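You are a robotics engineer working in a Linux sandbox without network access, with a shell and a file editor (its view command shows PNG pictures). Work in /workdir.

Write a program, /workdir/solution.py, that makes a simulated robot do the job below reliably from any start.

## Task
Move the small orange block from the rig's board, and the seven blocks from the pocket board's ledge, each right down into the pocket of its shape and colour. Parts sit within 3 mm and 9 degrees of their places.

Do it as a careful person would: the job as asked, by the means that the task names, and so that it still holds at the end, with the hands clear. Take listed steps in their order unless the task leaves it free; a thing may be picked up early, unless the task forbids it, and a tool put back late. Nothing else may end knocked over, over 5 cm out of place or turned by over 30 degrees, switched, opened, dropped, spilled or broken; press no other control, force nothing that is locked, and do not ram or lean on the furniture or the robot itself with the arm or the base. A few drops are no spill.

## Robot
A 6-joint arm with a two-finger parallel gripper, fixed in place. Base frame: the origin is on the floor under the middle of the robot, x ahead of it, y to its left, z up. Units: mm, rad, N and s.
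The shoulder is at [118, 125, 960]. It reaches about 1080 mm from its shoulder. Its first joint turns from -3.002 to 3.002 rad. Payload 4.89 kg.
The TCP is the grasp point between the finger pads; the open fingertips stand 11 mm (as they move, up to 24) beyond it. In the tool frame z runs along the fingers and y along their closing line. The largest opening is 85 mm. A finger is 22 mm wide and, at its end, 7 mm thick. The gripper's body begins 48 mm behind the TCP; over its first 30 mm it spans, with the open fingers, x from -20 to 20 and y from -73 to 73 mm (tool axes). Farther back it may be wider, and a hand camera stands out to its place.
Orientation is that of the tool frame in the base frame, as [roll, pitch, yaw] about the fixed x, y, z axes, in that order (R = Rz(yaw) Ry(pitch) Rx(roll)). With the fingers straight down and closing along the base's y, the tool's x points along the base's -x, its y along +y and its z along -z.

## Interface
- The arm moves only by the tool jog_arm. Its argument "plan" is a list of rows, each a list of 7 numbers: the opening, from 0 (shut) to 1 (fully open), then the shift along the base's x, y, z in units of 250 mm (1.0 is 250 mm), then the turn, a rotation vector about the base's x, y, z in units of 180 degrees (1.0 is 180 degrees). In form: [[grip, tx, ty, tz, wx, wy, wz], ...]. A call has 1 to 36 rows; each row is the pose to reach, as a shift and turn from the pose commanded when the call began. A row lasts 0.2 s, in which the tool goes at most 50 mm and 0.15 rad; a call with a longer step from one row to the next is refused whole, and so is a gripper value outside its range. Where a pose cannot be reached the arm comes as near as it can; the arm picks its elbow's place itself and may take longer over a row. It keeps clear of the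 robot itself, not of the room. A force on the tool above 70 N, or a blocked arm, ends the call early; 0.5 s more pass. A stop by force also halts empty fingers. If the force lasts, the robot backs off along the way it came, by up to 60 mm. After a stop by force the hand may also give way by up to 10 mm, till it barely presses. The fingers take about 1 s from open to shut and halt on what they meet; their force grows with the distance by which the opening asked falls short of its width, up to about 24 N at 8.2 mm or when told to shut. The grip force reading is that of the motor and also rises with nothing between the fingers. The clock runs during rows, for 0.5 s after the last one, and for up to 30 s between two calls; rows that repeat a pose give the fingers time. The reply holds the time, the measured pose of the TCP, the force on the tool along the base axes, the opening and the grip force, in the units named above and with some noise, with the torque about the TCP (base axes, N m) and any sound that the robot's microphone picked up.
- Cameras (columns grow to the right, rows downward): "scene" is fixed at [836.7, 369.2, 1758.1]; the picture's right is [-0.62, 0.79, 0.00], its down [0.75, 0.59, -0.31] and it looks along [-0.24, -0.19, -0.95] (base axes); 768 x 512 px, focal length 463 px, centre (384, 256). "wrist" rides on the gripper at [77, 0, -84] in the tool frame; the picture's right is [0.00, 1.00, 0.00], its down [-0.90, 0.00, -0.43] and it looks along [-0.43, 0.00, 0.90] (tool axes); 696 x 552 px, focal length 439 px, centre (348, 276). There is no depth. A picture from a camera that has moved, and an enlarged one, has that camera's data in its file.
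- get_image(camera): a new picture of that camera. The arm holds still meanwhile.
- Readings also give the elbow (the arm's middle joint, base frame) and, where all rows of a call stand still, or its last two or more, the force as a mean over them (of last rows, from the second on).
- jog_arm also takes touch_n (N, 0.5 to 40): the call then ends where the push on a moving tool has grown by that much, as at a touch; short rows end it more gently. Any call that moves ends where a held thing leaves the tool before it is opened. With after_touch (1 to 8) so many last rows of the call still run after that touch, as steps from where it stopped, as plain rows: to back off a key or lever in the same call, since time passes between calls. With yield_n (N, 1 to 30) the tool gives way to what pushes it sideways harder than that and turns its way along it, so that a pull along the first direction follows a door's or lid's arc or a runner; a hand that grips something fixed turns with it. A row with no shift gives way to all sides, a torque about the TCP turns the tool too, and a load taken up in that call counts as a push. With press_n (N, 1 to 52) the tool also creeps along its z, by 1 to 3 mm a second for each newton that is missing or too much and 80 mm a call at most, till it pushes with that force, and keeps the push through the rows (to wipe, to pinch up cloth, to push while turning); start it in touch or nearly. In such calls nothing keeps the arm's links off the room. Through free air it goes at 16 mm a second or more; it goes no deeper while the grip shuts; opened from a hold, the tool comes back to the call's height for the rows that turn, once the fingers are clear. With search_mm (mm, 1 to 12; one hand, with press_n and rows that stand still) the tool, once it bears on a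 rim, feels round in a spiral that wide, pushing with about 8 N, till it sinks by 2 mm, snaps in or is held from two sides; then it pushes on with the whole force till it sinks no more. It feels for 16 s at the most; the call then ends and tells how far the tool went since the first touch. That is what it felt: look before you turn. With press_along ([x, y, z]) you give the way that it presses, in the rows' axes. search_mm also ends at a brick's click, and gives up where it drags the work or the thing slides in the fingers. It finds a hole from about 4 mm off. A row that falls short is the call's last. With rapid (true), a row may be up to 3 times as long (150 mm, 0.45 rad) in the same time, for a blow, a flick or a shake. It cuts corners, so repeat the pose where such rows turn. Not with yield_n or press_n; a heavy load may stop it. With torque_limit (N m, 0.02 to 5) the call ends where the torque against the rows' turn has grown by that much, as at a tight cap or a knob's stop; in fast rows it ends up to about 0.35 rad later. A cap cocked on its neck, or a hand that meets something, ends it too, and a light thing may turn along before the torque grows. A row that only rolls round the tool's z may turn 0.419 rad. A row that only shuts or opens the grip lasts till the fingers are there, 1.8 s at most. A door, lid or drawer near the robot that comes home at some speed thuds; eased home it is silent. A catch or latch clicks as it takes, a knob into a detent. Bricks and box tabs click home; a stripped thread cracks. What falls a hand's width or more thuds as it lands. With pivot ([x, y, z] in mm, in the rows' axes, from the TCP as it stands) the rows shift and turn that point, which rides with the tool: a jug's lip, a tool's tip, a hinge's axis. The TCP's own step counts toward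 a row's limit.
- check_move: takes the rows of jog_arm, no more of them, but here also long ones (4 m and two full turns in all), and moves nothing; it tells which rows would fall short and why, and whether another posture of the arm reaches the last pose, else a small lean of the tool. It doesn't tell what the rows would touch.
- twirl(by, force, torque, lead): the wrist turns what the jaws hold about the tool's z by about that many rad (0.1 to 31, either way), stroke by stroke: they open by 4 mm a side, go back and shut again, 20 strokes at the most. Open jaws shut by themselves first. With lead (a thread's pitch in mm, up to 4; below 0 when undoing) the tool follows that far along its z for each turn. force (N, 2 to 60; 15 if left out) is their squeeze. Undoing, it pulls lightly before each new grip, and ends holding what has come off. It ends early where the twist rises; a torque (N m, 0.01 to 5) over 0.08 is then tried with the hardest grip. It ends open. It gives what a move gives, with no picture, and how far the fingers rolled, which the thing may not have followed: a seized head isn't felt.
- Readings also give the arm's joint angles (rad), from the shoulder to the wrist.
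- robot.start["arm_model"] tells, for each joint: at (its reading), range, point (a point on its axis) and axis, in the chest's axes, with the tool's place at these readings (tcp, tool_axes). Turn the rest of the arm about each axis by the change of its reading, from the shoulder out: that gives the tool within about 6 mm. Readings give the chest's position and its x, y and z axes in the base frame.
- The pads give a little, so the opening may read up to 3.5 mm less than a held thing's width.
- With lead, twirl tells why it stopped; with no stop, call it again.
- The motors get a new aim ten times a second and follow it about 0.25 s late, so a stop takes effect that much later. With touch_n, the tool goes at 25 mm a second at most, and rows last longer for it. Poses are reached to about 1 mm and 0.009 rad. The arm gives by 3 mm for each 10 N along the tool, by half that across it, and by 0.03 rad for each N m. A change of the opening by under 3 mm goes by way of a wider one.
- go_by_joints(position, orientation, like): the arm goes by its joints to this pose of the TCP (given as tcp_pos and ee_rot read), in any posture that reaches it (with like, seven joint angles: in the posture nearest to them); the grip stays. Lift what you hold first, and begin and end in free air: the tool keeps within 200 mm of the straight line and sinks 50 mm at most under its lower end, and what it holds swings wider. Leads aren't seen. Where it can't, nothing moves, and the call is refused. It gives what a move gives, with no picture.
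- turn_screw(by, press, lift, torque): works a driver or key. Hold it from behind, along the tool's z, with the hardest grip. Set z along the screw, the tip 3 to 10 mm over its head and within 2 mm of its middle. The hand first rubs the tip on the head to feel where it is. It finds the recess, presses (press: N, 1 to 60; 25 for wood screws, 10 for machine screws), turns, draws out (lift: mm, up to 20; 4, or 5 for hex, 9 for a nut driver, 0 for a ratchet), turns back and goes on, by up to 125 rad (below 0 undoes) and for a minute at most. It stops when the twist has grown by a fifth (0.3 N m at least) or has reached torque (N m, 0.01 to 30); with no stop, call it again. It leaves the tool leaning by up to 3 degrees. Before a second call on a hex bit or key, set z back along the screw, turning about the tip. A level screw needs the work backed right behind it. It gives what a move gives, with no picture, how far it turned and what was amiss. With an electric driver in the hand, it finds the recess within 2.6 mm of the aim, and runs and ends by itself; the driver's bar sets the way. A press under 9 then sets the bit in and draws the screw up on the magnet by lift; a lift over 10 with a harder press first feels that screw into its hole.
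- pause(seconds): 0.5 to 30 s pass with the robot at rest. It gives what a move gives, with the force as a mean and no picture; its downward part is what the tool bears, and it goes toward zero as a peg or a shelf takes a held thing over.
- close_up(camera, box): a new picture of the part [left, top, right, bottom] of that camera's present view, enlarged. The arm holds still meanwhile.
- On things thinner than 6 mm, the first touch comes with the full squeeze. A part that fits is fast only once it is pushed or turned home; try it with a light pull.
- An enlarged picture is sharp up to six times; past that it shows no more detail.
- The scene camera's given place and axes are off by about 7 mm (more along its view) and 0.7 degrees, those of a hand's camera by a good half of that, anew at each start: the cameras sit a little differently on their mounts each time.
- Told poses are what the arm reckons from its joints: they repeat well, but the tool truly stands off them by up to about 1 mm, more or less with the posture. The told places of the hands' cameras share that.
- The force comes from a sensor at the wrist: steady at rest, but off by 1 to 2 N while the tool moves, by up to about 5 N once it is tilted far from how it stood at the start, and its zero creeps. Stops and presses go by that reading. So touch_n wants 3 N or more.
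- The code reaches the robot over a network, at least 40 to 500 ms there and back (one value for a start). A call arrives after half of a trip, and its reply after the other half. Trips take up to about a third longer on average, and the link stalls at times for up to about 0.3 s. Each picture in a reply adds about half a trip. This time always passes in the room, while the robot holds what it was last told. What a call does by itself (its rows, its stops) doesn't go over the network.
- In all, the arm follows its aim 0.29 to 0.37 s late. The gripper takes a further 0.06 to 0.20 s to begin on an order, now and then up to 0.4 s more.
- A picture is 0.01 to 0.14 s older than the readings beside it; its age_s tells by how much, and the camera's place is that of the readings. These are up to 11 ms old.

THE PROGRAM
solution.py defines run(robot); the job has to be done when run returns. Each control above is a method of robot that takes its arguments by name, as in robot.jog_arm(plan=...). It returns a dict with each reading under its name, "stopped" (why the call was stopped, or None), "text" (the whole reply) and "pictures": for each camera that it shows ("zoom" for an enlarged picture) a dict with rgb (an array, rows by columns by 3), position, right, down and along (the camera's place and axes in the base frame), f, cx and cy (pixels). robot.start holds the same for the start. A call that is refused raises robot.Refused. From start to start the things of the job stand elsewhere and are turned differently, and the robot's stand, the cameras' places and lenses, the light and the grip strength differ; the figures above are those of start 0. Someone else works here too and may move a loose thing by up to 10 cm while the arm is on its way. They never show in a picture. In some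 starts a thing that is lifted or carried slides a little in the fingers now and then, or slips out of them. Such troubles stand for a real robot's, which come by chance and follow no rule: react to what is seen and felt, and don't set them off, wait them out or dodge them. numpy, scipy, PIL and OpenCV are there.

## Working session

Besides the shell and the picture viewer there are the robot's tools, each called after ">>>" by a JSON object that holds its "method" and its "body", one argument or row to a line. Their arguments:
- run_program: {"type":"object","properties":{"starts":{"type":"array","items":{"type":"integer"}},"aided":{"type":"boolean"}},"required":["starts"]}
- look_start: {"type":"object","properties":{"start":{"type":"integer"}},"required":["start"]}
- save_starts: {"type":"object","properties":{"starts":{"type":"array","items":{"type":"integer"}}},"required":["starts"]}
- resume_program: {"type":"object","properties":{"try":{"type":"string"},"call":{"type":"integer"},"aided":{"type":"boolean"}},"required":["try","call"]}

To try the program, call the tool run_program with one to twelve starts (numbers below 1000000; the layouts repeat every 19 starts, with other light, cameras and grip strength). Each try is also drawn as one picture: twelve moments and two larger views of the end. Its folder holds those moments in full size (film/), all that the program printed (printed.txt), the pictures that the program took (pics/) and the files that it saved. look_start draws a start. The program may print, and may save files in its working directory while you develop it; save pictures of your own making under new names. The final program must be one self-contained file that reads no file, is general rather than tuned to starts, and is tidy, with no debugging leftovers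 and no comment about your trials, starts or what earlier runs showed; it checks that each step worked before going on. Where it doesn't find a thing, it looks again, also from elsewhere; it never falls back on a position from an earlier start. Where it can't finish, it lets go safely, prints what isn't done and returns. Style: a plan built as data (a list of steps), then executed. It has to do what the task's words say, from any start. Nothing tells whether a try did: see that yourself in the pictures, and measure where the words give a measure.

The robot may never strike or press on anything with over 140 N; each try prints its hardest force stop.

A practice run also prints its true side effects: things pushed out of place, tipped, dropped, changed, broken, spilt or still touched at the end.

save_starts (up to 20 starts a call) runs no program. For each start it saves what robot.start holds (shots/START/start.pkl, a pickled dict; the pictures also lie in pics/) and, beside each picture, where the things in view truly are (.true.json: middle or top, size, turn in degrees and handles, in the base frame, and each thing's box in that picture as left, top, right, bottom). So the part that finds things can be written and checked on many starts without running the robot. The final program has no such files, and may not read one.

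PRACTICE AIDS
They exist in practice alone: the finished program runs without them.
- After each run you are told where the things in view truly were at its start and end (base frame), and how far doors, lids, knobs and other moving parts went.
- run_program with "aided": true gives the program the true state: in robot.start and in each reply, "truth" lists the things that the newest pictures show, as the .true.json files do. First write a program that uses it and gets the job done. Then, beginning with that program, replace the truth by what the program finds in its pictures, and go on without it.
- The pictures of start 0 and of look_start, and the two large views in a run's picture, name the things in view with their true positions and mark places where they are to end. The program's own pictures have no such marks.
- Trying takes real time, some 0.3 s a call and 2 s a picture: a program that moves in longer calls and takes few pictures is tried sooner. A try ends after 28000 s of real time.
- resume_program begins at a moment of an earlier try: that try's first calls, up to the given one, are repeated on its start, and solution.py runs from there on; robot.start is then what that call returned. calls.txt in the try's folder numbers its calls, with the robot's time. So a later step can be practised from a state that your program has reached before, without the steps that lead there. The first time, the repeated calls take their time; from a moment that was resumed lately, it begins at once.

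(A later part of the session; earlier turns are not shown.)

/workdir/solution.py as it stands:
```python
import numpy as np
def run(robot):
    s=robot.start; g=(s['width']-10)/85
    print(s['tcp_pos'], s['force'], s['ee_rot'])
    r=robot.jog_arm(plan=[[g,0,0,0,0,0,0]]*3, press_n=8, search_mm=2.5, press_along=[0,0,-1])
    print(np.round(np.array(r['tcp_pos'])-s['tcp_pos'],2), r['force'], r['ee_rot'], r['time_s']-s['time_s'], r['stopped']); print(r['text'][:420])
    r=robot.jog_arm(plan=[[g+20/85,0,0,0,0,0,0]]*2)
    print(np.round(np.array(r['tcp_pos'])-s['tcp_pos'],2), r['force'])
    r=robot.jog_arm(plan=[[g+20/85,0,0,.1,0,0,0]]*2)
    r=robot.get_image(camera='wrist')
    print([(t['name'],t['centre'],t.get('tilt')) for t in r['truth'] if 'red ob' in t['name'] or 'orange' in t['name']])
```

```bash
cd /workdir && grep -v "stop:" runs/013_start35/log.txt | grep -B9 -A24 "sits badly" | cut -c1-130; for s in 24 27 37 30; do grep -v "stop:\|twist" runs/013_start$s/log.txt | grep -E -A6 "move .* pitch -?4" | cut -c1-130; done
```

```text
   fit white [  29.4 -117.4   -6.7] tilt 89 score 1.41 share 0.88  
   move white w 32.0 cost 39 71 pitch 49 -> -40 open 50 flip False t=493
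      sight pre white [-0.2  0.4  0.2  0.1 -0.2 -0.1] score 1.55 share 0.97
      grip 31.9 32.0 33.9 [-0.8, 1.5, 1.0] [-0.46  0.03 -0.17]
      sight grip white [ 0.  -0.1  0.1 -0.   0.1  0.4] score 1.26 share 0.67
      sight slid white [ 0.  -0.1  0.1  0.   1.  -0.7] score 0.23 share 0.75
      sight twist white [-3.   0.2 -7.6 -0.   3.9  2.5] score 0.56 share 0.63
      sight slid white [-0.   0.1 -9.8  0.1  1.7  0.3] score 0.69 share 0.44
      sight twist white [ -1.7   0.1 -25.2   0.1   9.3   0.5] score 0.96 share 0.64
The white block: it sits badly between the fingers.
   fit white [  40.4 -169.5   -2.1] tilt 1 score 1.04 share 0.90  
   move white w 18.0 cost 6 12 pitch -1 -> 0 open 36 flip False t=541
      sight pre white [ 0.2  0.1 -0.  -0.2 -0.4  0.2] score 0.91 share 0.97
      grip 17.9 18.0 34.0 [0.1, 0.8, 0.8] [ 0.28  0.23 -0.01]
      sight grip white [-0.3  0.1 -0.1 -0.2 -0.6  1. ] score 0.38 share 0.90
      sight slid white [ 0.   0.   0.  -0.  -0.1 -0.1] score 0.72 share 0.86
      sight twist white [ 0.1  0.  -0.1 -0.1 -0.1 -0.2] score 0.72 share 0.86
      sight slid white [ 0.  -0.1  0.4 -0.   0.1  0.2] score 0.65 share 0.86
      sight twist white [ 0.2 -0.1  0.2 -0.1  0.1  0.2] score 0.64 share 0.87
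      down off [-0.31 -0.27  0.  ] end [ 0.11 -0.03 -0.47] [-0.1, 0.8, 5.0] 
      seat white [ 0.28 -0.82  0.02] score 0.61 share 0.94
Done: seat the white block.
      seat orange [0.27 0.05 0.  ] score 1.10 share 0.89
      seat red [ 0.23 -0.6   0.01] score 1.08 share 0.91
      seat white [0.31 0.06 0.01] score 0.63 share 0.82
      seat pink [ 0.22 -0.21  0.03] score 1.12 share 0.85
      seat green [ 0.34 -0.64  0.02] score 1.14 share 0.83
      seat blue [ 0.21 -0.34  0.01] score 1.08 share 0.90
      seat yellow [ 0.23 -0.09  0.01] score 1.06 share 0.92
      seat purple [ 0.38 -0.02  0.01] score 0.99 share 0.89
Done: check the pockets.
Done: take the hand away.
All the blocks are in their pockets.
RESULT seated 8 real 999s cpu 35
   move purple w 27.6 cost 30 66 pitch -43 -> 48 open 46 flip False t=323
      sight pre purple [-0.8 -0.3 -0.1  0.1  0.5 -0.4] score 1.17 share 0.92
      grip 27.5 27.6 22.0 [2.3, 0.1, 0.4] [-0.28 -0.47  0.44]
      sight grip purple [-0.1  0.  -0.   0.3  1.9  1.3] score 1.14 share 0.81
      sight slid purple [ 0.1  0.   0.3  0.3  0.6 -1.3] score 1.14 share 0.91
      sight slid purple [ 0.   0.1  0.3  0.1 -0.4 -0.2] score 1.18 share 0.97
      down off [-0.26  0.05  0.  ] end [-0.14  0.65 -0.59] [-2.6, 0.2, 2.6] 
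--
   move pink w 29.9 cost 30 71 pitch -43 -> 48 open 48 flip False t=402
      sight pre pink [-0.2 -0.4  0.4 -0.   0.8  0.3] score 1.32 share 0.95
      grip 29.7 29.9 21.5 [1.9, -0.8, 0.7] [ 0.1   0.77 -0.38]
      sight grip pink [-0.   0.1  0.2 -0.   0.1 -0.1] score 1.08 share 0.79
      sight slid pink [ 0.1 -0.   1.1 -0.1  0.2 -1.7] score 1.21 share 0.89
      sight slid pink [ 0.2 -0.  -0.2 -0.   0.1 -0.7] score 1.21 share 0.96
      down off [ 0.29 -0.6   0.  ] end [ 0.51 -0.   -0.64] [-0.7, 1.4, 2.8] 
   move white w 18.0 cost 18 77 pitch -45 -> 40 open 36 flip False t=357
      sight pre white [ 0.  -0.2  0.2  0.1 -0.2 -0. ] score 0.39 share 0.90
      grip 18.0 18.0 32.6 [0.2, 1.3, 0.2] [-0.17 -0.03  0.7 ]
      sight grip white [-0.1  0.  -0.2  0.1  0.9  0.7] score 0.19 share 0.94
      sight slid white [-0.   0.4 -0.1  0.2 -0.4 -0.1] score 0.76 share 0.88
      sight slid white [ 0.  -0.2 -0.5 -0.1  0.2 -0.1] score 0.82 share 0.91
      down off [-0.38  0.62  0.  ] end [-0.14  0.5   0.06] [0.5, 0.3, 1.1] 
   move yellow w 19.4 cost 29 95 pitch 46 -> -40 open 31 flip False t=300
      sight pre yellow [ 0.3 -0.1  0.   0.1  0.3  1. ] score 1.09 share 0.98
      grip 19.6 19.4 27.9 [-1.7, 0.4, 1.3] [-0.23  0.33  0.41]
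      sight grip yellow [ 0.5 -0.4 -0.1 -0.4 -0.3  0.5] score 0.79 share 0.94
      sight slid yellow [-0.   0.1 -0.8  0.1 -0.7 -0.9] score 0.23 share 0.75
      sight slid yellow [ 0.  -0.   0.2  0.  -0.  -0.3] score 0.64 share 0.94
      down off [-0.02  0.45  0.  ] end [ 0.55  0.27 -0.38] [0.9, -1.9, 2.7] 
   move blue w 25.8 cost 5 39 pitch -49 -> 40 open 44 flip False t=330
      sight pre blue [-0.6  0.1 -0.5  0.  -0.5  0.5] score 1.14 share 0.93
      grip 26.0 25.8 32.1 [-0.5, -0.5, 0.6] [-0.57 -0.84 -0.25]
      sight grip blue [-0.3  0.1 -0.3  0.   0.6  0.6] score 1.05 share 0.95
      sight slid blue [-0.1 -0.   0.9 -0.   0.4 -0.1] score 1.07 share 0.95
      sight slid blue [ 0.1 -0.  -0.1 -0.  -0.5 -0.1] score 1.14 share 0.94
      down off [0.02 0.28 0.  ] end [-0.16 -0.33 -0.57] [0.8, -0.4, 1.4] 
```

```bash
cd /workdir && wc -l src/*.py && cat dev/build.sh && cat dev/tail.py && cat dev/tail_drop.py
```

```text
  153 src/a_geom.py
   67 src/b_parts.py
  174 src/c_board.py
  276 src/d_blocks.py
  107 src/e_kin.py
   91 src/f_world.py
  234 src/g_grasp.py
   82 src/h_arm.py
  203 src/i_scout.py
  209 src/j_job.py
 1596 total
#!/bin/bash
# dev/build.sh [final | tail.py]
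cd /workdir
if [ "$1" = final ]; then cat src/*.py | grep -v '# dev$' | cat -s > /tmp/s.py; cat src/*.py | grep -v '# dev$' > solution.py
else (cat src/*.py; echo 'np.set_printoptions(suppress=True, precision=2, linewidth=170)'; [ -n "$1" ] && cat "$1") > solution.py; fi
python -c "import ast;ast.parse(open('solution.py').read())" && wc -l solution.py

import builtins, time, traceback
_log = open('log.txt', 'w')
def print(*a, **k):
    builtins.print(*a, file=_log, flush=True)
_run = run
_Job = Job
JOBS = []
def Job(robot):
    JOBS.append(_Job(robot)); return JOBS[-1]
def run(robot):
    t0 = time.time()
    try:
        _run(robot)
    except Exception:
        print(traceback.format_exc()); builtins.print(traceback.format_exc()[-600:])
    job = JOBS[-1]
    if 'truth' in robot.start: print('TRUTH', [(t['name'].split()[-3 + ('small' in t['name'])], t.get('tilt')) for t in robot.get_image(camera='scene')['truth'] if 'block' in t['name']])
    print('RESULT seated', sum(bool(job.world.is_seated(s)) for s in SHAPES), f'real {time.time() - t0:.0f}s cpu {time.process_time():.0f}')
    builtins.print('seated', sum(bool(job.world.is_seated(s)) for s in SHAPES))

import pickle
_n = [0]
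def dump(tag, shape, views, near, wood, world, fit, hand=None):
    _n[0] += 1
    if tag == 'twist': return
    pickle.dump(dict(tag=tag, shape=shape.name, near=near, wood=wood, fit=tuple(fit), hand=hand, board=world.board, corner=world.board @ world.corner,
        poses={s.name: T for s, T in world.poses.items()},
        views=[dict({k: x for k, x in v.__dict__.items() if k not in ('log', 'fingers')}, fingers=[f.__dict__ for f in v.fingers]) for v in views]), open(f'd{_n[0]:03d}_{tag}_{shape.name}.pkl', 'wb'))

import builtins, time, traceback
_log = open('log.txt', 'w')
def print(*a, **k):
    builtins.print(*a, file=_log, flush=True)
_run = run
_Job = Job
JOBS = []
def Job(robot):
    JOBS.append(_Job(robot)); return JOBS[-1]
def run(robot):
    t0 = time.time()
    try:
        _run(robot)
    except Exception:
        print(traceback.format_exc()); builtins.print(traceback.format_exc()[-600:])
    job = JOBS[-1]
    if 'truth' in robot.start: print('TRUTH', [(t['name'].split()[-3 + ('small' in t['name'])], t.get('tilt')) for t in robot.get_image(camera='scene')['truth'] if 'block' in t['name']])
    print('RESULT seated', sum(bool(job.world.is_seated(s)) for s in SHAPES), f'real {time.time() - t0:.0f}s cpu {time.process_time():.0f}')
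    builtins.print('seated', sum(bool(job.world.is_seated(s)) for s in SHAPES))

import pickle
_n = [0]
def dump(tag, shape, views, near, wood, world, fit, hand=None):
    _n[0] += 1
    if tag == 'twist': return
    pickle.dump(dict(tag=tag, shape=shape.name, near=near, wood=wood, fit=tuple(fit), hand=hand, board=world.board, corner=world.board @ world.corner,
        poses={s.name: T for s, T in world.poses.items()},
        views=[dict({k: x for k, x in v.__dict__.items() if k not in ('log', 'fingers')}, fingers=[f.__dict__ for f in v.fingers]) for v in views]), open(f'd{_n[0]:03d}_{tag}_{shape.name}.pkl', 'wb'))

_go = Planner.go
_state = dict(rng=None, done=set())
def go(self, goal, load=None):
    arm = self.arm
    if _state['rng'] is None:
        _state['rng'] = np.random.default_rng(int(arm.robot.start['pictures']['wrist']['rgb'].sum()))
    rng = _state['rng']
    if load is not None and self.shape not in _state['done']:
        _state['done'].add(self.shape)
        if rng.random() < 0.55:
            path, a = [], arm.aim
            for b in self.way_to(goal, load):
                path += arm.kinematics.leg(a, b, 12.0); a = b
            k = int(rng.uniform(0.15, 1.0) * len(path))
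            path = path[:k + 1]
            for i in range(0, len(path) - 1, 30): arm.send(path[:-1][i:i + 30])
            keep, held = arm.opening, arm.holding
            arm.holding, arm.opening = None, held + 6
            arm.send(path[-1:] * 2)
            arm.opening = keep
            print('DROP', self.shape.name, apply(inv(self.world.board), (arm.T @ load)[:3, 3]).round())
            arm.holding = held
            arm.send([path[min(k, len(path) - 1)]] * 2)
    _go(self, goal, load)
Planner.go = go
```

```bash
cd /workdir && cat src/j_job.py
```

```text
# ---------------------------------------------------------------- the job

# How far a block may be from where it is expected: mm along, then rad about, the hand's upright axes.
WAITING = [1.5, 1.5, 0.5, 0.03, 0.03, 0.06]
GRIPPED = [0.6, 0.5, 0.4, 0.015, 0.025, 0.04]
SLID = [0.3, 0.5, 4, 0.015, 0.03, 0.04]
TWISTED = [4, 0.7, 5, 0.02, 0.3, 0.1]
AWKWARD = 45


def upright_axes(hand):
    """Axes with y along the fingers' closing line and z as nearly down as may be."""
    y = hand[:3, 1]
    z = unit(y * y[2] - UP)
    return np.column_stack([np.cross(y, z), y, z])


class Job:
    """Moves the blocks. While one is held, load is its pose in the tool's frame."""

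    def __init__(self, robot):
        self.arm = Arm(robot)
        self.scout = Scout(self.arm)
        self.held = self.load = None

    @property
    def world(self):
        return self.scout.world

    def is_seated(self, shape):
        return self.world is not None and self.world.is_seated(shape)

    def seat(self, shape, patient):
        """Brings a block into its pocket, if need be by way of the open table; if patient, only the easy way."""
        for attempt in range(6):
            T = self.scout.locate(shape)
            if self.is_seated(shape):
                return
            planner = self.scout.planner(shape)
            move = planner.into_pocket(T)
            if patient and attempt == 0 and (move is None or move.cost > AWKWARD):
                raise Trouble("it is awkward to grip, so it waits till the others are out of the way")
            if move is None and planner.stands_free(T):
                raise Trouble("the way into its pocket is not free")
            move = move or planner.stand_up(T) or planner.roll_over(T)
            if move is None:
                raise Trouble("the hand can't get at it")
            print(f"   move {shape.name} w {move.grasp.width:.1f} cost {move.grasp.cost:.0f} {move.cost:.0f} pitch {np.degrees(np.arcsin(move.pick.T[2, 0])):.0f} -> {np.degrees(np.arcsin((move.goal @ move.grasp.T)[2, 0])):.0f} open {move.pick.opening:.0f} flip {self.world.is_upside_down(move.start)} t={self.arm.reading['time_s']:.0f}")  # dev
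            self.scout.checked = False
            try:
                self.pick_up(move)
                self.put_down(move.goal)
            except Trouble as trouble:
                print(f"The {shape.name} block: {trouble}.")
                self.world.misses.append(move.pick.T)
                self.let_go()
            if self.is_seated(shape):
                return
        raise Trouble("it did not go in")

    def sight(self, evidence, expected, spread):
        prior = Prior(expected, spread, upright_axes(self.arm.T))
        fit = fit_expected(evidence, prior)
        tag = {id(WAITING): "pre", id(GRIPPED): "grip", id(SLID): "slid", id(TWISTED): "twist"}[id(spread)]  # dev
        print("      sight", tag, evidence[0].shape.name, (prior.offsets(fit.T[:3, :3], fit.T[:3, 3]).reshape(2, 3) @ upright_axes(self.arm.T) * [[1], [57.3]]).ravel().round(1), f"score {fit.score:.2f} share {fit.share:.2f}")  # dev
        dump(tag, evidence[0].shape, [evidence[0].view], prior.T, self.scout.wood, self.world, fit, self.arm.T)  # dev
        return fit

    def pick_up(self, move):
        arm, shape, width = self.arm, move.shape, move.grasp.width
        arm.grip(move.pick.opening)
        self.scout.planner().go(move.pick.outside)
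        fit = self.sight(self.scout.glimpse(shape, move.start), move.start, WAITING)
        if not plausible(fit) or distance(fit.T, move.start) > 2.5:
            raise Trouble("it is no longer where it was")
        arm.move(shifted(arm.aim, move.pick.outside[:3, 3] - arm.T[:3, 3]))
        arm.creep(move.pick.T[:3, 3] - arm.T[:3, 3], 6, 5.0)
        if distance(arm.T, move.pick.T) > 2.5:
            raise Trouble("the fingers met something on the way to it")
        arm.grip(width - 10)
        print("      grip", arm.width, round(width, 1), arm.reading["finger_force"], arm.reading["force"], (arm.T[:3, 3] - move.pick.T[:3, 3]).round(2))  # dev
        if not width - 5 < arm.width < width + 3:
            raise Trouble("the fingers did not close on it")
        load = inv(move.grasp.T)
        load[[0, 2], 3] = apply(inv(arm.T), move.start[:3, 3])[[0, 2]]
        arm.holding, self.held, self.load = width, shape, load
        del self.world.poses[shape]
        fit = self.sight(self.scout.glimpse(shape, arm.T @ load), arm.T @ load, GRIPPED)
        if plausible(fit):
            self.load = inv(arm.T) @ fit.T
        if arm.creep(move.lifted[:3, 3] - move.pick.T[:3, 3], 20, 5.0):
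            arm.holding = None
            raise Trouble("it did not come up")

    def look_at_load(self):
        """Measures anew how the block sits between the fingers; gives how far its corners have moved."""
        arm, before = self.arm, self.load
        evidence = self.scout.glimpse(self.held, arm.T @ before)
        fit, twisted = [self.sight(evidence, arm.T @ before, spread) for spread in (SLID, TWISTED)]
        if twisted.score + twisted.share > fit.score + fit.share + 0.35 or not plausible(fit):
            fit = twisted
        if not plausible(fit):
            raise Trouble("it can't be made out between the fingers")
        self.load = inv(arm.T) @ fit.T
        return np.linalg.norm(apply(self.load, self.held.corners) - apply(before, self.held.corners), axis=1).max()

    def put_down(self, goal):
        """Lowers the held block to its goal, in its pocket or on the table, and lets it go."""
        arm, shape, planner = self.arm, self.held, self.scout.planner(self.held)
        sunk = POCKET_DEPTH if distance(goal, self.world.board @ shape.seat) < 1 else 0.0
        spare, plays, beyond, push = (3.0, POCKET_PLAYS, 3.0, 12) if sunk else (0.5, TABLE_PLAYS, 1.0, 4)
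        foot = (0, 0, -HEIGHT / 2)

        def hand_for(height):
            return shifted(goal, UP * height) @ inv(self.load)

        def height():
            return (arm.T @ self.load)[2, 3] - goal[2, 3]

        planner.go(hand_for(sunk + 28), self.load)
        self.look_at_load()
        for probe in (0.0, 0.0, 1.3, -1.3):
            for _ in range(3):
                place = planner.stance(hand_for(spare), arm.holding, plays)
                if place is None:
                    raise Trouble("it sits badly between the fingers")
                arm.move(hand_for(sunk + 4), 15.0)
                if self.look_at_load() < 1.5:
                    break
            mark = apply(goal, foot) + probe * unit(level(goal[:3, 3] - apply(arm.T, CAMERA)))
            for _ in range(2):
                off = level(mark - apply(arm.T @ self.load, foot))
                if np.linalg.norm(off) > 0.25:
                    arm.move(shifted(arm.aim, off))
            arm.creep(-UP * (height() + beyond), push, 1.5)
            print("      down off", off.round(2), "end", (apply(arm.T @ self.load, foot) - apply(goal, foot)).round(2), arm.reading["force"], "RIM" * int(height() >= 5))  # dev
            if height() < 5:
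                break
            arm.creep(UP * (sunk + 4 - height()), 20, 3.0)
        else:
            raise Trouble("it would not go down")
        self.held = None
        self.world.poses[shape] = goal
        arm.grip(place.opening)
        arm.move(shifted(arm.aim, place.outside[:3, 3] - place.T[:3, 3]), 12.0)
        if sunk:
            self.scout.check_pocket(shape, self.scout.glimpse(shape, goal))

    def let_go(self):
        """Sets down what is held, opens the hand and draws it back."""
        arm = self.arm
        if arm.holds:
            with suppress(Trouble):
                arm.creep(UP * 25, 20, 5.0)
                return self.put_down(self.scout.planner(self.held).resting_place(arm.T, self.load))
        if arm.holds:
            with suppress(Trouble):
                arm.creep(UP * (self.world.board[2, 3] + TABLE_Z - self.held.bottom(arm.T @ self.load) - 8), 4, 3.0)
        if self.held:
            self.world.lose(self.held, self.world.under((arm.T @ self.load)[:3, 3]))
        self.held = None
        arm.grip(max(arm.opening, arm.width + 8))
        outside = self.scout.planner().way_out(arm.T, arm.opening)
        arm.creep(UP * BACK_OFF if outside is None else outside[:3, 3] - arm.T[:3, 3], 15, 5.0)

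    def withdraw(self):
        board = self.world.board
        R = hand_turn(self.arm.kinematics.inward(board[:3, 3]))
        self.scout.planner().go(pose(R, apply(board, (0, -160, 220))))


Step = namedtuple("Step", "name action skip vital", defaults=(lambda: False, False))


def make_plan(job):
    """The steps in their order. The later rounds take up what the earlier ones have left."""
    scout = job.scout
    plan = [Step("find the pocket board", scout.find_board, vital=True),
            Step("measure the pocket board", scout.calibrate, vital=True),
            Step("look over the table", scout.survey),
            Step("find the rig", scout.find_rig)]
    plan += [Step(f"find the {shape.name} block", partial(scout.locate, shape)) for shape in SHAPES if not shape.tint]
    for patient in (True, False, False, False):
        plan += [Step(f"seat the {shape.name} block", partial(job.seat, shape, patient and shape.name != "orange"),
                      partial(job.is_seated, shape)) for shape in SHAPES]
        plan += [Step("check the pockets", scout.check_pockets, lambda: scout.checked)] * (not patient)
    return plan + [Step("take the hand away", job.withdraw)]


def run(robot):
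    job = Job(robot)
    for step in make_plan(job):
        if step.skip():
            continue
        try:
            step.action()
            print(f"Done: {step.name}.")
        except Exception as trouble:
            if not isinstance(trouble, Trouble): print(traceback.format_exc())  # dev
            print(f"Could not {step.name}: {trouble}.")
            if step.vital:
                break
            if job.held:
                with suppress(Exception):
                    job.let_go()
    left = [shape.name for shape in SHAPES if not job.is_seated(shape)]
    print("Not in their pockets: " + ", ".join(left) + "." if left else "All the blocks are in their pockets.")
```

```bash
cd /workdir && cat src/a_geom.py src/b_parts.py src/c_board.py
```

```text
from collections import namedtuple
from contextlib import suppress
from functools import lru_cache, partial
from itertools import product

import cv2
import numpy as np
from scipy.optimize import least_squares
from scipy.spatial.transform import Rotation

UP = np.array([0.0, 0.0, 1.0])
deg = np.radians


class Trouble(Exception):
    """A step did not go as planned."""


# ---------------------------------------------------------------- geometry

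def unit(v):
    v = np.asarray(v, float)
    return v / np.maximum(np.linalg.norm(v, axis=-1, keepdims=True), 1e-12)


def turn(w):
    return cv2.Rodrigues(np.asarray(w, float))[0]


def rotvec(R):
    return Rotation.from_matrix(R).as_rotvec()


def pose(R=None, p=(0, 0, 0)):
    T = np.eye(4)
    T[:3, :3] = np.eye(3) if R is None else R
    T[:3, 3] = p
    return T


def flat_pose(x, y, z, yaw):
    return pose(turn(UP * yaw), (x, y, z))


def shifted(T, by):
    return pose(T[:3, :3], T[:3, 3] + by)


def nudged(T, d):
    """T shifted by d[:3] and turned about its own origin by d[3:]."""
    return pose(turn(d[3:]) @ T[:3, :3], T[:3, 3] + d[:3])


def inv(T):
    return pose(T[:3, :3].T, -T[:3, :3].T @ T[:3, 3])


def apply(T, X):
    return np.asarray(X, float) @ T[:3, :3].T + T[:3, 3]


def yaw_of(T):
    return np.arctan2(T[1, 0], T[0, 0])


def angle(a, b):
    return np.arccos(np.clip(np.dot(a, b), -1, 1))


def level(points, z=0.0):
    points = np.asarray(points, float)
    return np.concatenate([points[..., :2], np.full(points.shape[:-1] + (1,), z)], -1)


def side_normals(outline):
    d = np.roll(outline, -1, 0) - outline
    return unit(np.column_stack([d[:, 1], -d[:, 0]]))


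def grown(outline, by):
    """A convex outline with each side moved outward."""
    n = side_normals(outline)
    m = np.roll(n, 1, 0)
    return outline + by * (n + m) / (1 + np.sum(n * m, 1, keepdims=True))


def arc(radius, first, last, count):
    a = deg(np.linspace(first, last, count))
    return radius * np.column_stack([np.cos(a), np.sin(a)])


def rectangle(x0, x1, y0, y1):
    return np.array([(x0, y0), (x1, y0), (x1, y1), (x0, y1)], float)


def pieces(a, b, spacing):
    """Midpoints and vectors of the equal pieces of the segment from a to b."""
    n = max(1, round(np.linalg.norm(b - a) / spacing))
    return a + np.outer((np.arange(n) + 0.5) / n, b - a), np.tile((b - a) / n, (n, 1))


def distance(A, B):
    return np.linalg.norm(A[:3, 3] - B[:3, 3])


def tilt(T):
    """The angle between the pose's z axis and the vertical, either way up."""
    return np.arccos(min(1.0, abs(T[2, 2])))


class Solid:
    """A convex prism: an outline in the xy plane of the frame T, between two heights."""

    def __init__(self, name, T, outline, low, high):
        outline = np.array(outline, float)
        self.name = name
        self.corners = apply(T, np.vstack([level(outline, low), level(outline, high)]))
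        self.normals = np.vstack([level(side_normals(outline)), UP, -UP]) @ T[:3, :3].T
        self.offsets = (self.corners @ self.normals.T).max(0)
        self.low, self.high = self.corners.min(0), self.corners.max(0)

    def gaps(self, points):
        """Never more than the points' true distances; negative inside."""
        return (points @ self.normals.T - self.offsets).max(-1)

    def hides(self, eye, points):
        """Which of the points it hides from the eye."""
        rate, room = (points - eye) @ self.normals.T, self.offsets - self.normals @ eye
        part = room / np.where(np.abs(rate) < 1e-9, 1e-9, rate)
        enter = np.where(rate < 0, part, 0).max(-1).clip(0)
        leave = np.where(rate >= 0, part, 1).min(-1).clip(None, 1)
        return enter < leave - 1e-3


class Obstacles:
    """Many solids, to be tested at once."""

    def __init__(self, solids):
        self.normals = np.vstack([s.normals for s in solids]).astype(np.float32)
        self.offsets = np.concatenate([s.offsets for s in solids]).astype(np.float32)[:, None]
        ends = np.cumsum([len(s.offsets) for s in solids])
        self.spans = [slice(end - len(s.offsets), end) for s, end in zip(solids, ends)]
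        self.low, self.high = np.array([s.low for s in solids]), np.array([s.high for s in solids])

    def room(self, points, radii, most=15.0):
        """The least gap between any of these balls and any solid, up to most."""
        reach = np.reshape(radii, (-1, 1)) + most
        close = np.all((self.low < (points + reach).max(0)) & (self.high > (points - reach).min(0)), 1)
        points = points.T.astype(np.float32)
        for i in np.flatnonzero(close):
            span = self.spans[i]
            most = min(most, ((self.normals[span] @ points - self.offsets[span]).max(0) - radii).min())
        return most


# ---------------------------------------------------------------- the parts
# The board's frame: origin in the middle of its top, x along it, y away from the ledge.

HEIGHT, BEVEL = 27.0, 0.7
POCKET_DEPTH, RIM_WIDTH, LEAD_IN = 12.0, 4.0, 1.2
TABLE_Z, LEDGE_Z, RIG_Z = -16.0, -10.0, 44.0
WOOD = (175, 122, 68)
END_OVER_END = np.diag([-1.0, 1, -1, 1])


class Shape:
    """A block: a prism about its own z, and the pocket that takes it.

    pinches: directions across it, in degrees, in which two pads hold it, each with a cost.
    tint: the stretch that it covers in (log R/G, log G/B), counted from the board's wood.
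    """

    def __init__(self, name, outline, symmetry, pinches, pocket, paint, tint):
        self.name, self.symmetry, self.pinches, self.paint = name, symmetry, pinches, paint
        self.outline, self.tint = np.array(outline, float), tint
        self.pocket = flat_pose(pocket[0], pocket[1], 0, deg(pocket[2]))
        self.seat = shifted(self.pocket, UP * (HEIGHT / 2 - POCKET_DEPTH))
        self.corners = np.vstack([level(self.outline, z) for z in (-HEIGHT / 2, HEIGHT / 2)])
        self.normals = np.vstack([level(side_normals(self.outline)), -UP, UP])
        self.offsets = (self.corners @ self.normals.T).max(0)
        self.twins = [flat_pose(0, 0, 0, 2 * np.pi * k / symmetry) for k in range(symmetry)]
        self.wires = self.edges(4.0)[0]

    def edges(self, spacing):
        """Pieces of its edges: middles, vectors, the faces to their left and right, and which are sharp."""
        n, rows = len(self.outline), []
        for i in range(n):
            j = (i + 1) % n
            for a, b, left, right in ((i, j, i, n), (n + i, n + j, n + 1, i), (j, n + j, i, j)):
                sharp = self.normals[left] @ self.normals[right] < 0.9
                middles, vectors = pieces(self.corners[a], self.corners[b], spacing)
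                rows += [(m, v, left, right, sharp) for m, v in zip(middles, vectors)]
        return [np.array(column) for column in zip(*rows)]

    def solid(self, T):
        return Solid(self.name, T, self.outline, -HEIGHT / 2, HEIGHT / 2)

    def bottom(self, T):
        return apply(T, self.corners)[:, 2].min()


SHAPES = [
    Shape("orange", rectangle(-11, 11, -11, 11), 4, {0: 0, 90: 0},
          (-28, 26, 0), (200, 105, 35), [(0.26, 0.55), (0.38, 1.4)]),
    Shape("green", arc(14, 0, 300, 6), 6, {30: 0, 90: 0, 150: 0, 0: 30, 60: 30, 120: 30},
          (28, -26, 15), (60, 105, 50), [(-1.0, 0.08), (-0.72, 0.22)]),
    Shape("blue", arc(13, 0, 345, 24), 24, dict.fromkeys(np.arange(7.5, 180, 15), 0),
          (84, 26, 0), (65, 75, 110), [(-0.45, -0.66), (-0.8, -0.95)]),
    Shape("red", rectangle(-16, 16, -7, 7), 2, {90: 0, 0: 8},
          (-84, -26, 55), (160, 55, 35), [(0.55, -0.27), (0.85, -0.12)]),
    Shape("yellow", [(18, 0), (0, 11.5), (-18, 0), (0, -11.5)], 2, {57.4: 0, 122.6: 0},
          (28, 26, -30), (180, 130, 40), [(-0.15, 0.55), (-0.03, 1.2)]),
    Shape("purple", [(-11, -13), (11, -13), (11, 4), (0, 15), (-11, 4)], 1, {0: 0, 90: 15, 45: 25, 135: 25},
          (84, -26, 90), (95, 55, 90), [(0.17, -0.9), (0.1, -1.17)]),
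    Shape("white", [(-16, -9), (16, -9), (8, 9), (-8, 9)], 1, {90: 0, 0: 35},
          (-84, 26, 180), (200, 160, 115), None),
    Shape("pink", arc(15, -19.47, 199.47, 15) - (0, 5), 1, {90: 0, 0: 20, 12: 25, 168: 25},
          (-28, -26, -60), (180, 90, 85), [(0.18, -0.68), (0.35, -0.5)]),
]
PLAIN_TINT = [(-0.32, -0.44), (0.04, 0.12)]


# ---------------------------------------------------------------- pictures

def sample(image, uv):
    out = cv2.remap(image, uv.reshape(len(uv), -1, 2).astype(np.float32), None, cv2.INTER_LINEAR,
                    borderMode=cv2.BORDER_REPLICATE)
    return out.reshape(uv.shape[:-1] + image.shape[2:])


class View:
    """A picture with its camera; mount corrects the camera's told place."""

    def __init__(self, picture, mount=np.eye(4)):
        self.rgb, self.f = picture["rgb"], float(picture["f"])
        self.centre = np.array([picture["cx"], picture["cy"]]) - 0.5
        self.size = np.array(self.rgb.shape[1::-1])
        u, _, v = np.linalg.svd(np.column_stack([picture["right"], picture["down"], picture["along"]]))
        self.told = pose(u @ v, picture["position"])
        self.T = self.told @ mount
        self.log = np.log(self.rgb.astype(np.float32) + 10)
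        self.fingers = []

    @property
    def eye(self):
        return self.T[:3, 3]

    def project(self, X, T=None):
        T = self.T if T is None else T
        Y = (np.asarray(X) - T[:3, 3]) @ T[:3, :3]
        return self.centre + self.f * Y[..., :2] / np.maximum(Y[..., 2:], 1.0)

    def ray(self, uv):
        return unit(level((np.asarray(uv) - self.centre) / self.f, 1.0) @ self.T[:3, :3].T)

    def at_height(self, uv, z):
        ray = self.ray(uv)
        return self.eye + ray * (z - self.eye[2]) / np.minimum(ray[..., 2:], -1e-3)

    def scale(self, X):
        """Pixels to the millimetre at the point X."""
        return self.f / max((X - self.eye) @ self.T[:3, 2], 1.0)

    def shows(self, uv, margin=3):
        return np.all((uv > margin) & (uv < self.size - 1 - margin), -1)

    def from_above(self, T, width, height, step):
        """The plane z = 0 of the frame T, as seen from straight above."""
        x, y = np.meshgrid(*[(np.arange(int(n / step)) + 0.5) * step - n / 2 for n in (width, height)])
        image = cv2.GaussianBlur(self.rgb, (0, 0), max(0.3, 0.4 * step * self.scale(T[:3, 3])))
        return sample(image, self.project(apply(T, np.stack([x, y, 0 * x], -1))))


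def peaks(strength, offsets):
    """The place, between the samples, and the height of each row's maximum."""
    rows = np.arange(len(strength))
    i = np.clip(strength.argmax(1), 1, len(offsets) - 2)
    a, b, c = strength[rows, i - 1], strength[rows, i], strength[rows, i + 1]
    part = np.clip((a - c) / np.minimum(2 * (a - 2 * b + c), -1e-9), -1, 1)
    return offsets[i] + part * (offsets[1] - offsets[0]), b


# ---------------------------------------------------------------- the pocket board

def board_drawing(step):
    size, fine = np.array([220, 100]), 4
    image = np.full((*(size[::-1] / step).astype(int) * fine, 3), WOOD, np.uint8)
    for shape in SHAPES:
        for width, colour in ((RIM_WIDTH, shape.paint), (LEAD_IN, [v // 2 for v in WOOD])):
            xy = apply(shape.pocket, level(grown(shape.outline, width)))[:, :2]
            pixels = xy / step * fine + np.array(image.shape[1::-1]) / 2 - 0.5
            cv2.fillPoly(image, [np.round(pixels * 16).astype(np.int32)], colour, shift=4)
    return cv2.resize(image, None, fx=1 / fine, fy=1 / fine, interpolation=cv2.INTER_AREA)


def match_board(view, near, width, height, step):
    """The best place for the board's drawing in a patch round the pose near, and its likeness."""
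    drawing = board_drawing(step)
    likeness = cv2.matchTemplate(view.from_above(near, width, height, step), drawing, cv2.TM_CCOEFF_NORMED)
    _, best, _, corner = cv2.minMaxLoc(np.nan_to_num(likeness, posinf=0))
    middle = (np.array(corner) + np.array(drawing.shape[1::-1]) / 2) * step - (width / 2, height / 2)
    return best, near @ pose(None, (*middle, 0))


def search_board(view, heights):
    """Looks for the board in the whole picture, at any turn and at these heights."""
    def attempt(middle, z, yaw, span, step):
        return match_board(view, flat_pose(*view.at_height(middle, z)[:2], z, yaw), span, span, step)

    found = [attempt(view.centre, z, yaw, 1400, 4.0) for z in heights for yaw in deg(np.arange(0, 360, 6))]
    found = sorted(found, key=lambda f: -f[0])[:6]
    found = [attempt(view.project(T[:3, 3]), T[2, 3] + dz, yaw_of(T) + turned, 280, 2.0)
             for _, T in found for dz in range(-40, 41, 20) for turned in deg(np.arange(-4, 4.1, 2))]
    return max(found, key=lambda f: f[0])


def rim_marks():
    """Points on the outer edges of the painted rims, the way outward, and the step in colour there."""
    points, outward, steps = [], [], []
    for shape in SHAPES:
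        ring = apply(shape.pocket, level(grown(shape.outline, RIM_WIDTH)))
        for a, b in zip(ring, np.roll(ring, -1, 0)):
            middles, along = pieces(a, b, 2.5)
            inner = slice(1, -1) if len(middles) > 3 else slice(None)
            points += list(middles[inner])
            outward += list(np.cross(unit(along[inner]), UP))
        steps += [np.log(np.add(WOOD, 10) / np.add(shape.paint, 10))] * (len(points) - len(steps))
    return np.array(points), np.array(outward), np.array(steps)


RIM_POINTS, RIM_OUTWARD, RIM_STEPS = rim_marks()


def rim_edges(view, board, reach):
    """The rim marks that the picture shows: board points, pixels, and normals in mm a pixel."""
    uv = view.project(apply(board, RIM_POINTS))
    along = unit(view.project(apply(board, RIM_POINTS + np.cross(UP, RIM_OUTWARD))) - uv)
    across = along[:, ::-1] * (1, -1)
    scale = np.sum((view.project(apply(board, RIM_POINTS + RIM_OUTWARD)) - uv) * across, 1, keepdims=True)
    offsets = np.arange(-reach, reach + 0.01, 0.1)
    image = cv2.GaussianBlur(view.log, (0, 0), max(0.6, 0.2 * np.median(np.abs(scale))))
    colours = sample(image, uv[:, None] + offsets[:, None] * (across * scale)[:, None])
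    profile = np.einsum("psc,pc->ps", colours, RIM_STEPS / np.sum(RIM_STEPS ** 2, 1, keepdims=True))
    offset, step = peaks(profile[:, 6:] - profile[:, :-6], offsets[3:-3])
    good = (step > 0.12) & (step < 1.5) & view.shows(uv)
    return RIM_POINTS[good], (uv + offset[:, None] * across * scale)[good], (across / scale)[good]


def rim_errors(view, camera, board, edges):
    points, pixels, normals = edges
    return np.sum((view.project(apply(board, points), camera) - pixels) * normals, 1)


def trace_rims(view, board):
    """Follows the rims from a rough pose of the board; gives the edges that agree, or None."""
    for reach in (4.0, 2.5, 1.2):
        edges = rim_edges(view, board, reach)
        if len(edges[0]) < 0.3 * len(RIM_POINTS):
            return None
        fit = least_squares(lambda d: rim_errors(view, view.T, nudged(board, d), edges), np.zeros(6),
                            loss="cauchy", f_scale=reach / 8, x_scale=[1, 1, 1, 0.01, 0.01, 0.01])
        board = nudged(board, fit.x)
    good = np.abs(fit.fun) < 0.35
    return tuple(part[good] for part in edges) if good.sum() > 0.45 * len(RIM_POINTS) else None


def calibrate(sightings, board):
    """The hand camera's mount and the board's pose from (view, edges) pairs, and the typical error."""
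    def errors(x):
        mount, T = nudged(np.eye(4), x[:6]), flat_pose(*x[6:])
        return np.concatenate([rim_errors(view, view.told @ mount, T, edges) for view, edges in sightings])

    fit = least_squares(errors, [0] * 6 + [*board[:3, 3], yaw_of(board)], loss="soft_l1", f_scale=0.3,
                        x_scale="jac")
    return nudged(np.eye(4), fit.x[:6]), flat_pose(*fit.x[6:]), np.median(np.abs(fit.fun))


def wood_colour(view, board):
    strip = level(np.dstack(np.meshgrid(np.arange(-100, 101, 4), (-4, 0, 4))).reshape(-1, 2))
    return np.median(sample(view.log, view.project(apply(board, strip))), 0)


def rig_corner(view, near):
    """The front right corner of the rig's board, where its wood ends against the table, and the contrast there."""
    right, front = np.zeros((2, 150, 110), np.float32)
    right[5:, -10:-5], right[5:, -5:], front[5:10, :-5], front[:5, :-5] = 1 / 725, -1 / 725, 1 / 525, -1 / 525
    found = []
    for yaw in deg(np.arange(-10, 10.1, 0.5)):
        patch = near @ flat_pose(0, 0, 0, yaw) @ pose(None, (-50, 70, 0))
        warmth = np.log(view.from_above(patch, 220, 250, 1.0) + np.float32(10)) @ np.float32([2, 0, -1])
        steps = [cv2.matchTemplate(warmth, edge, cv2.TM_CCORR).clip(0) for edge in (right, front)]
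        _, best, _, (x, y) = cv2.minMaxLoc(np.sqrt(steps[0] * steps[1]))
        found.append((best, patch @ pose(None, (x - 5, y - 120, 0))))
    return max(found, key=lambda f: f[0])
```

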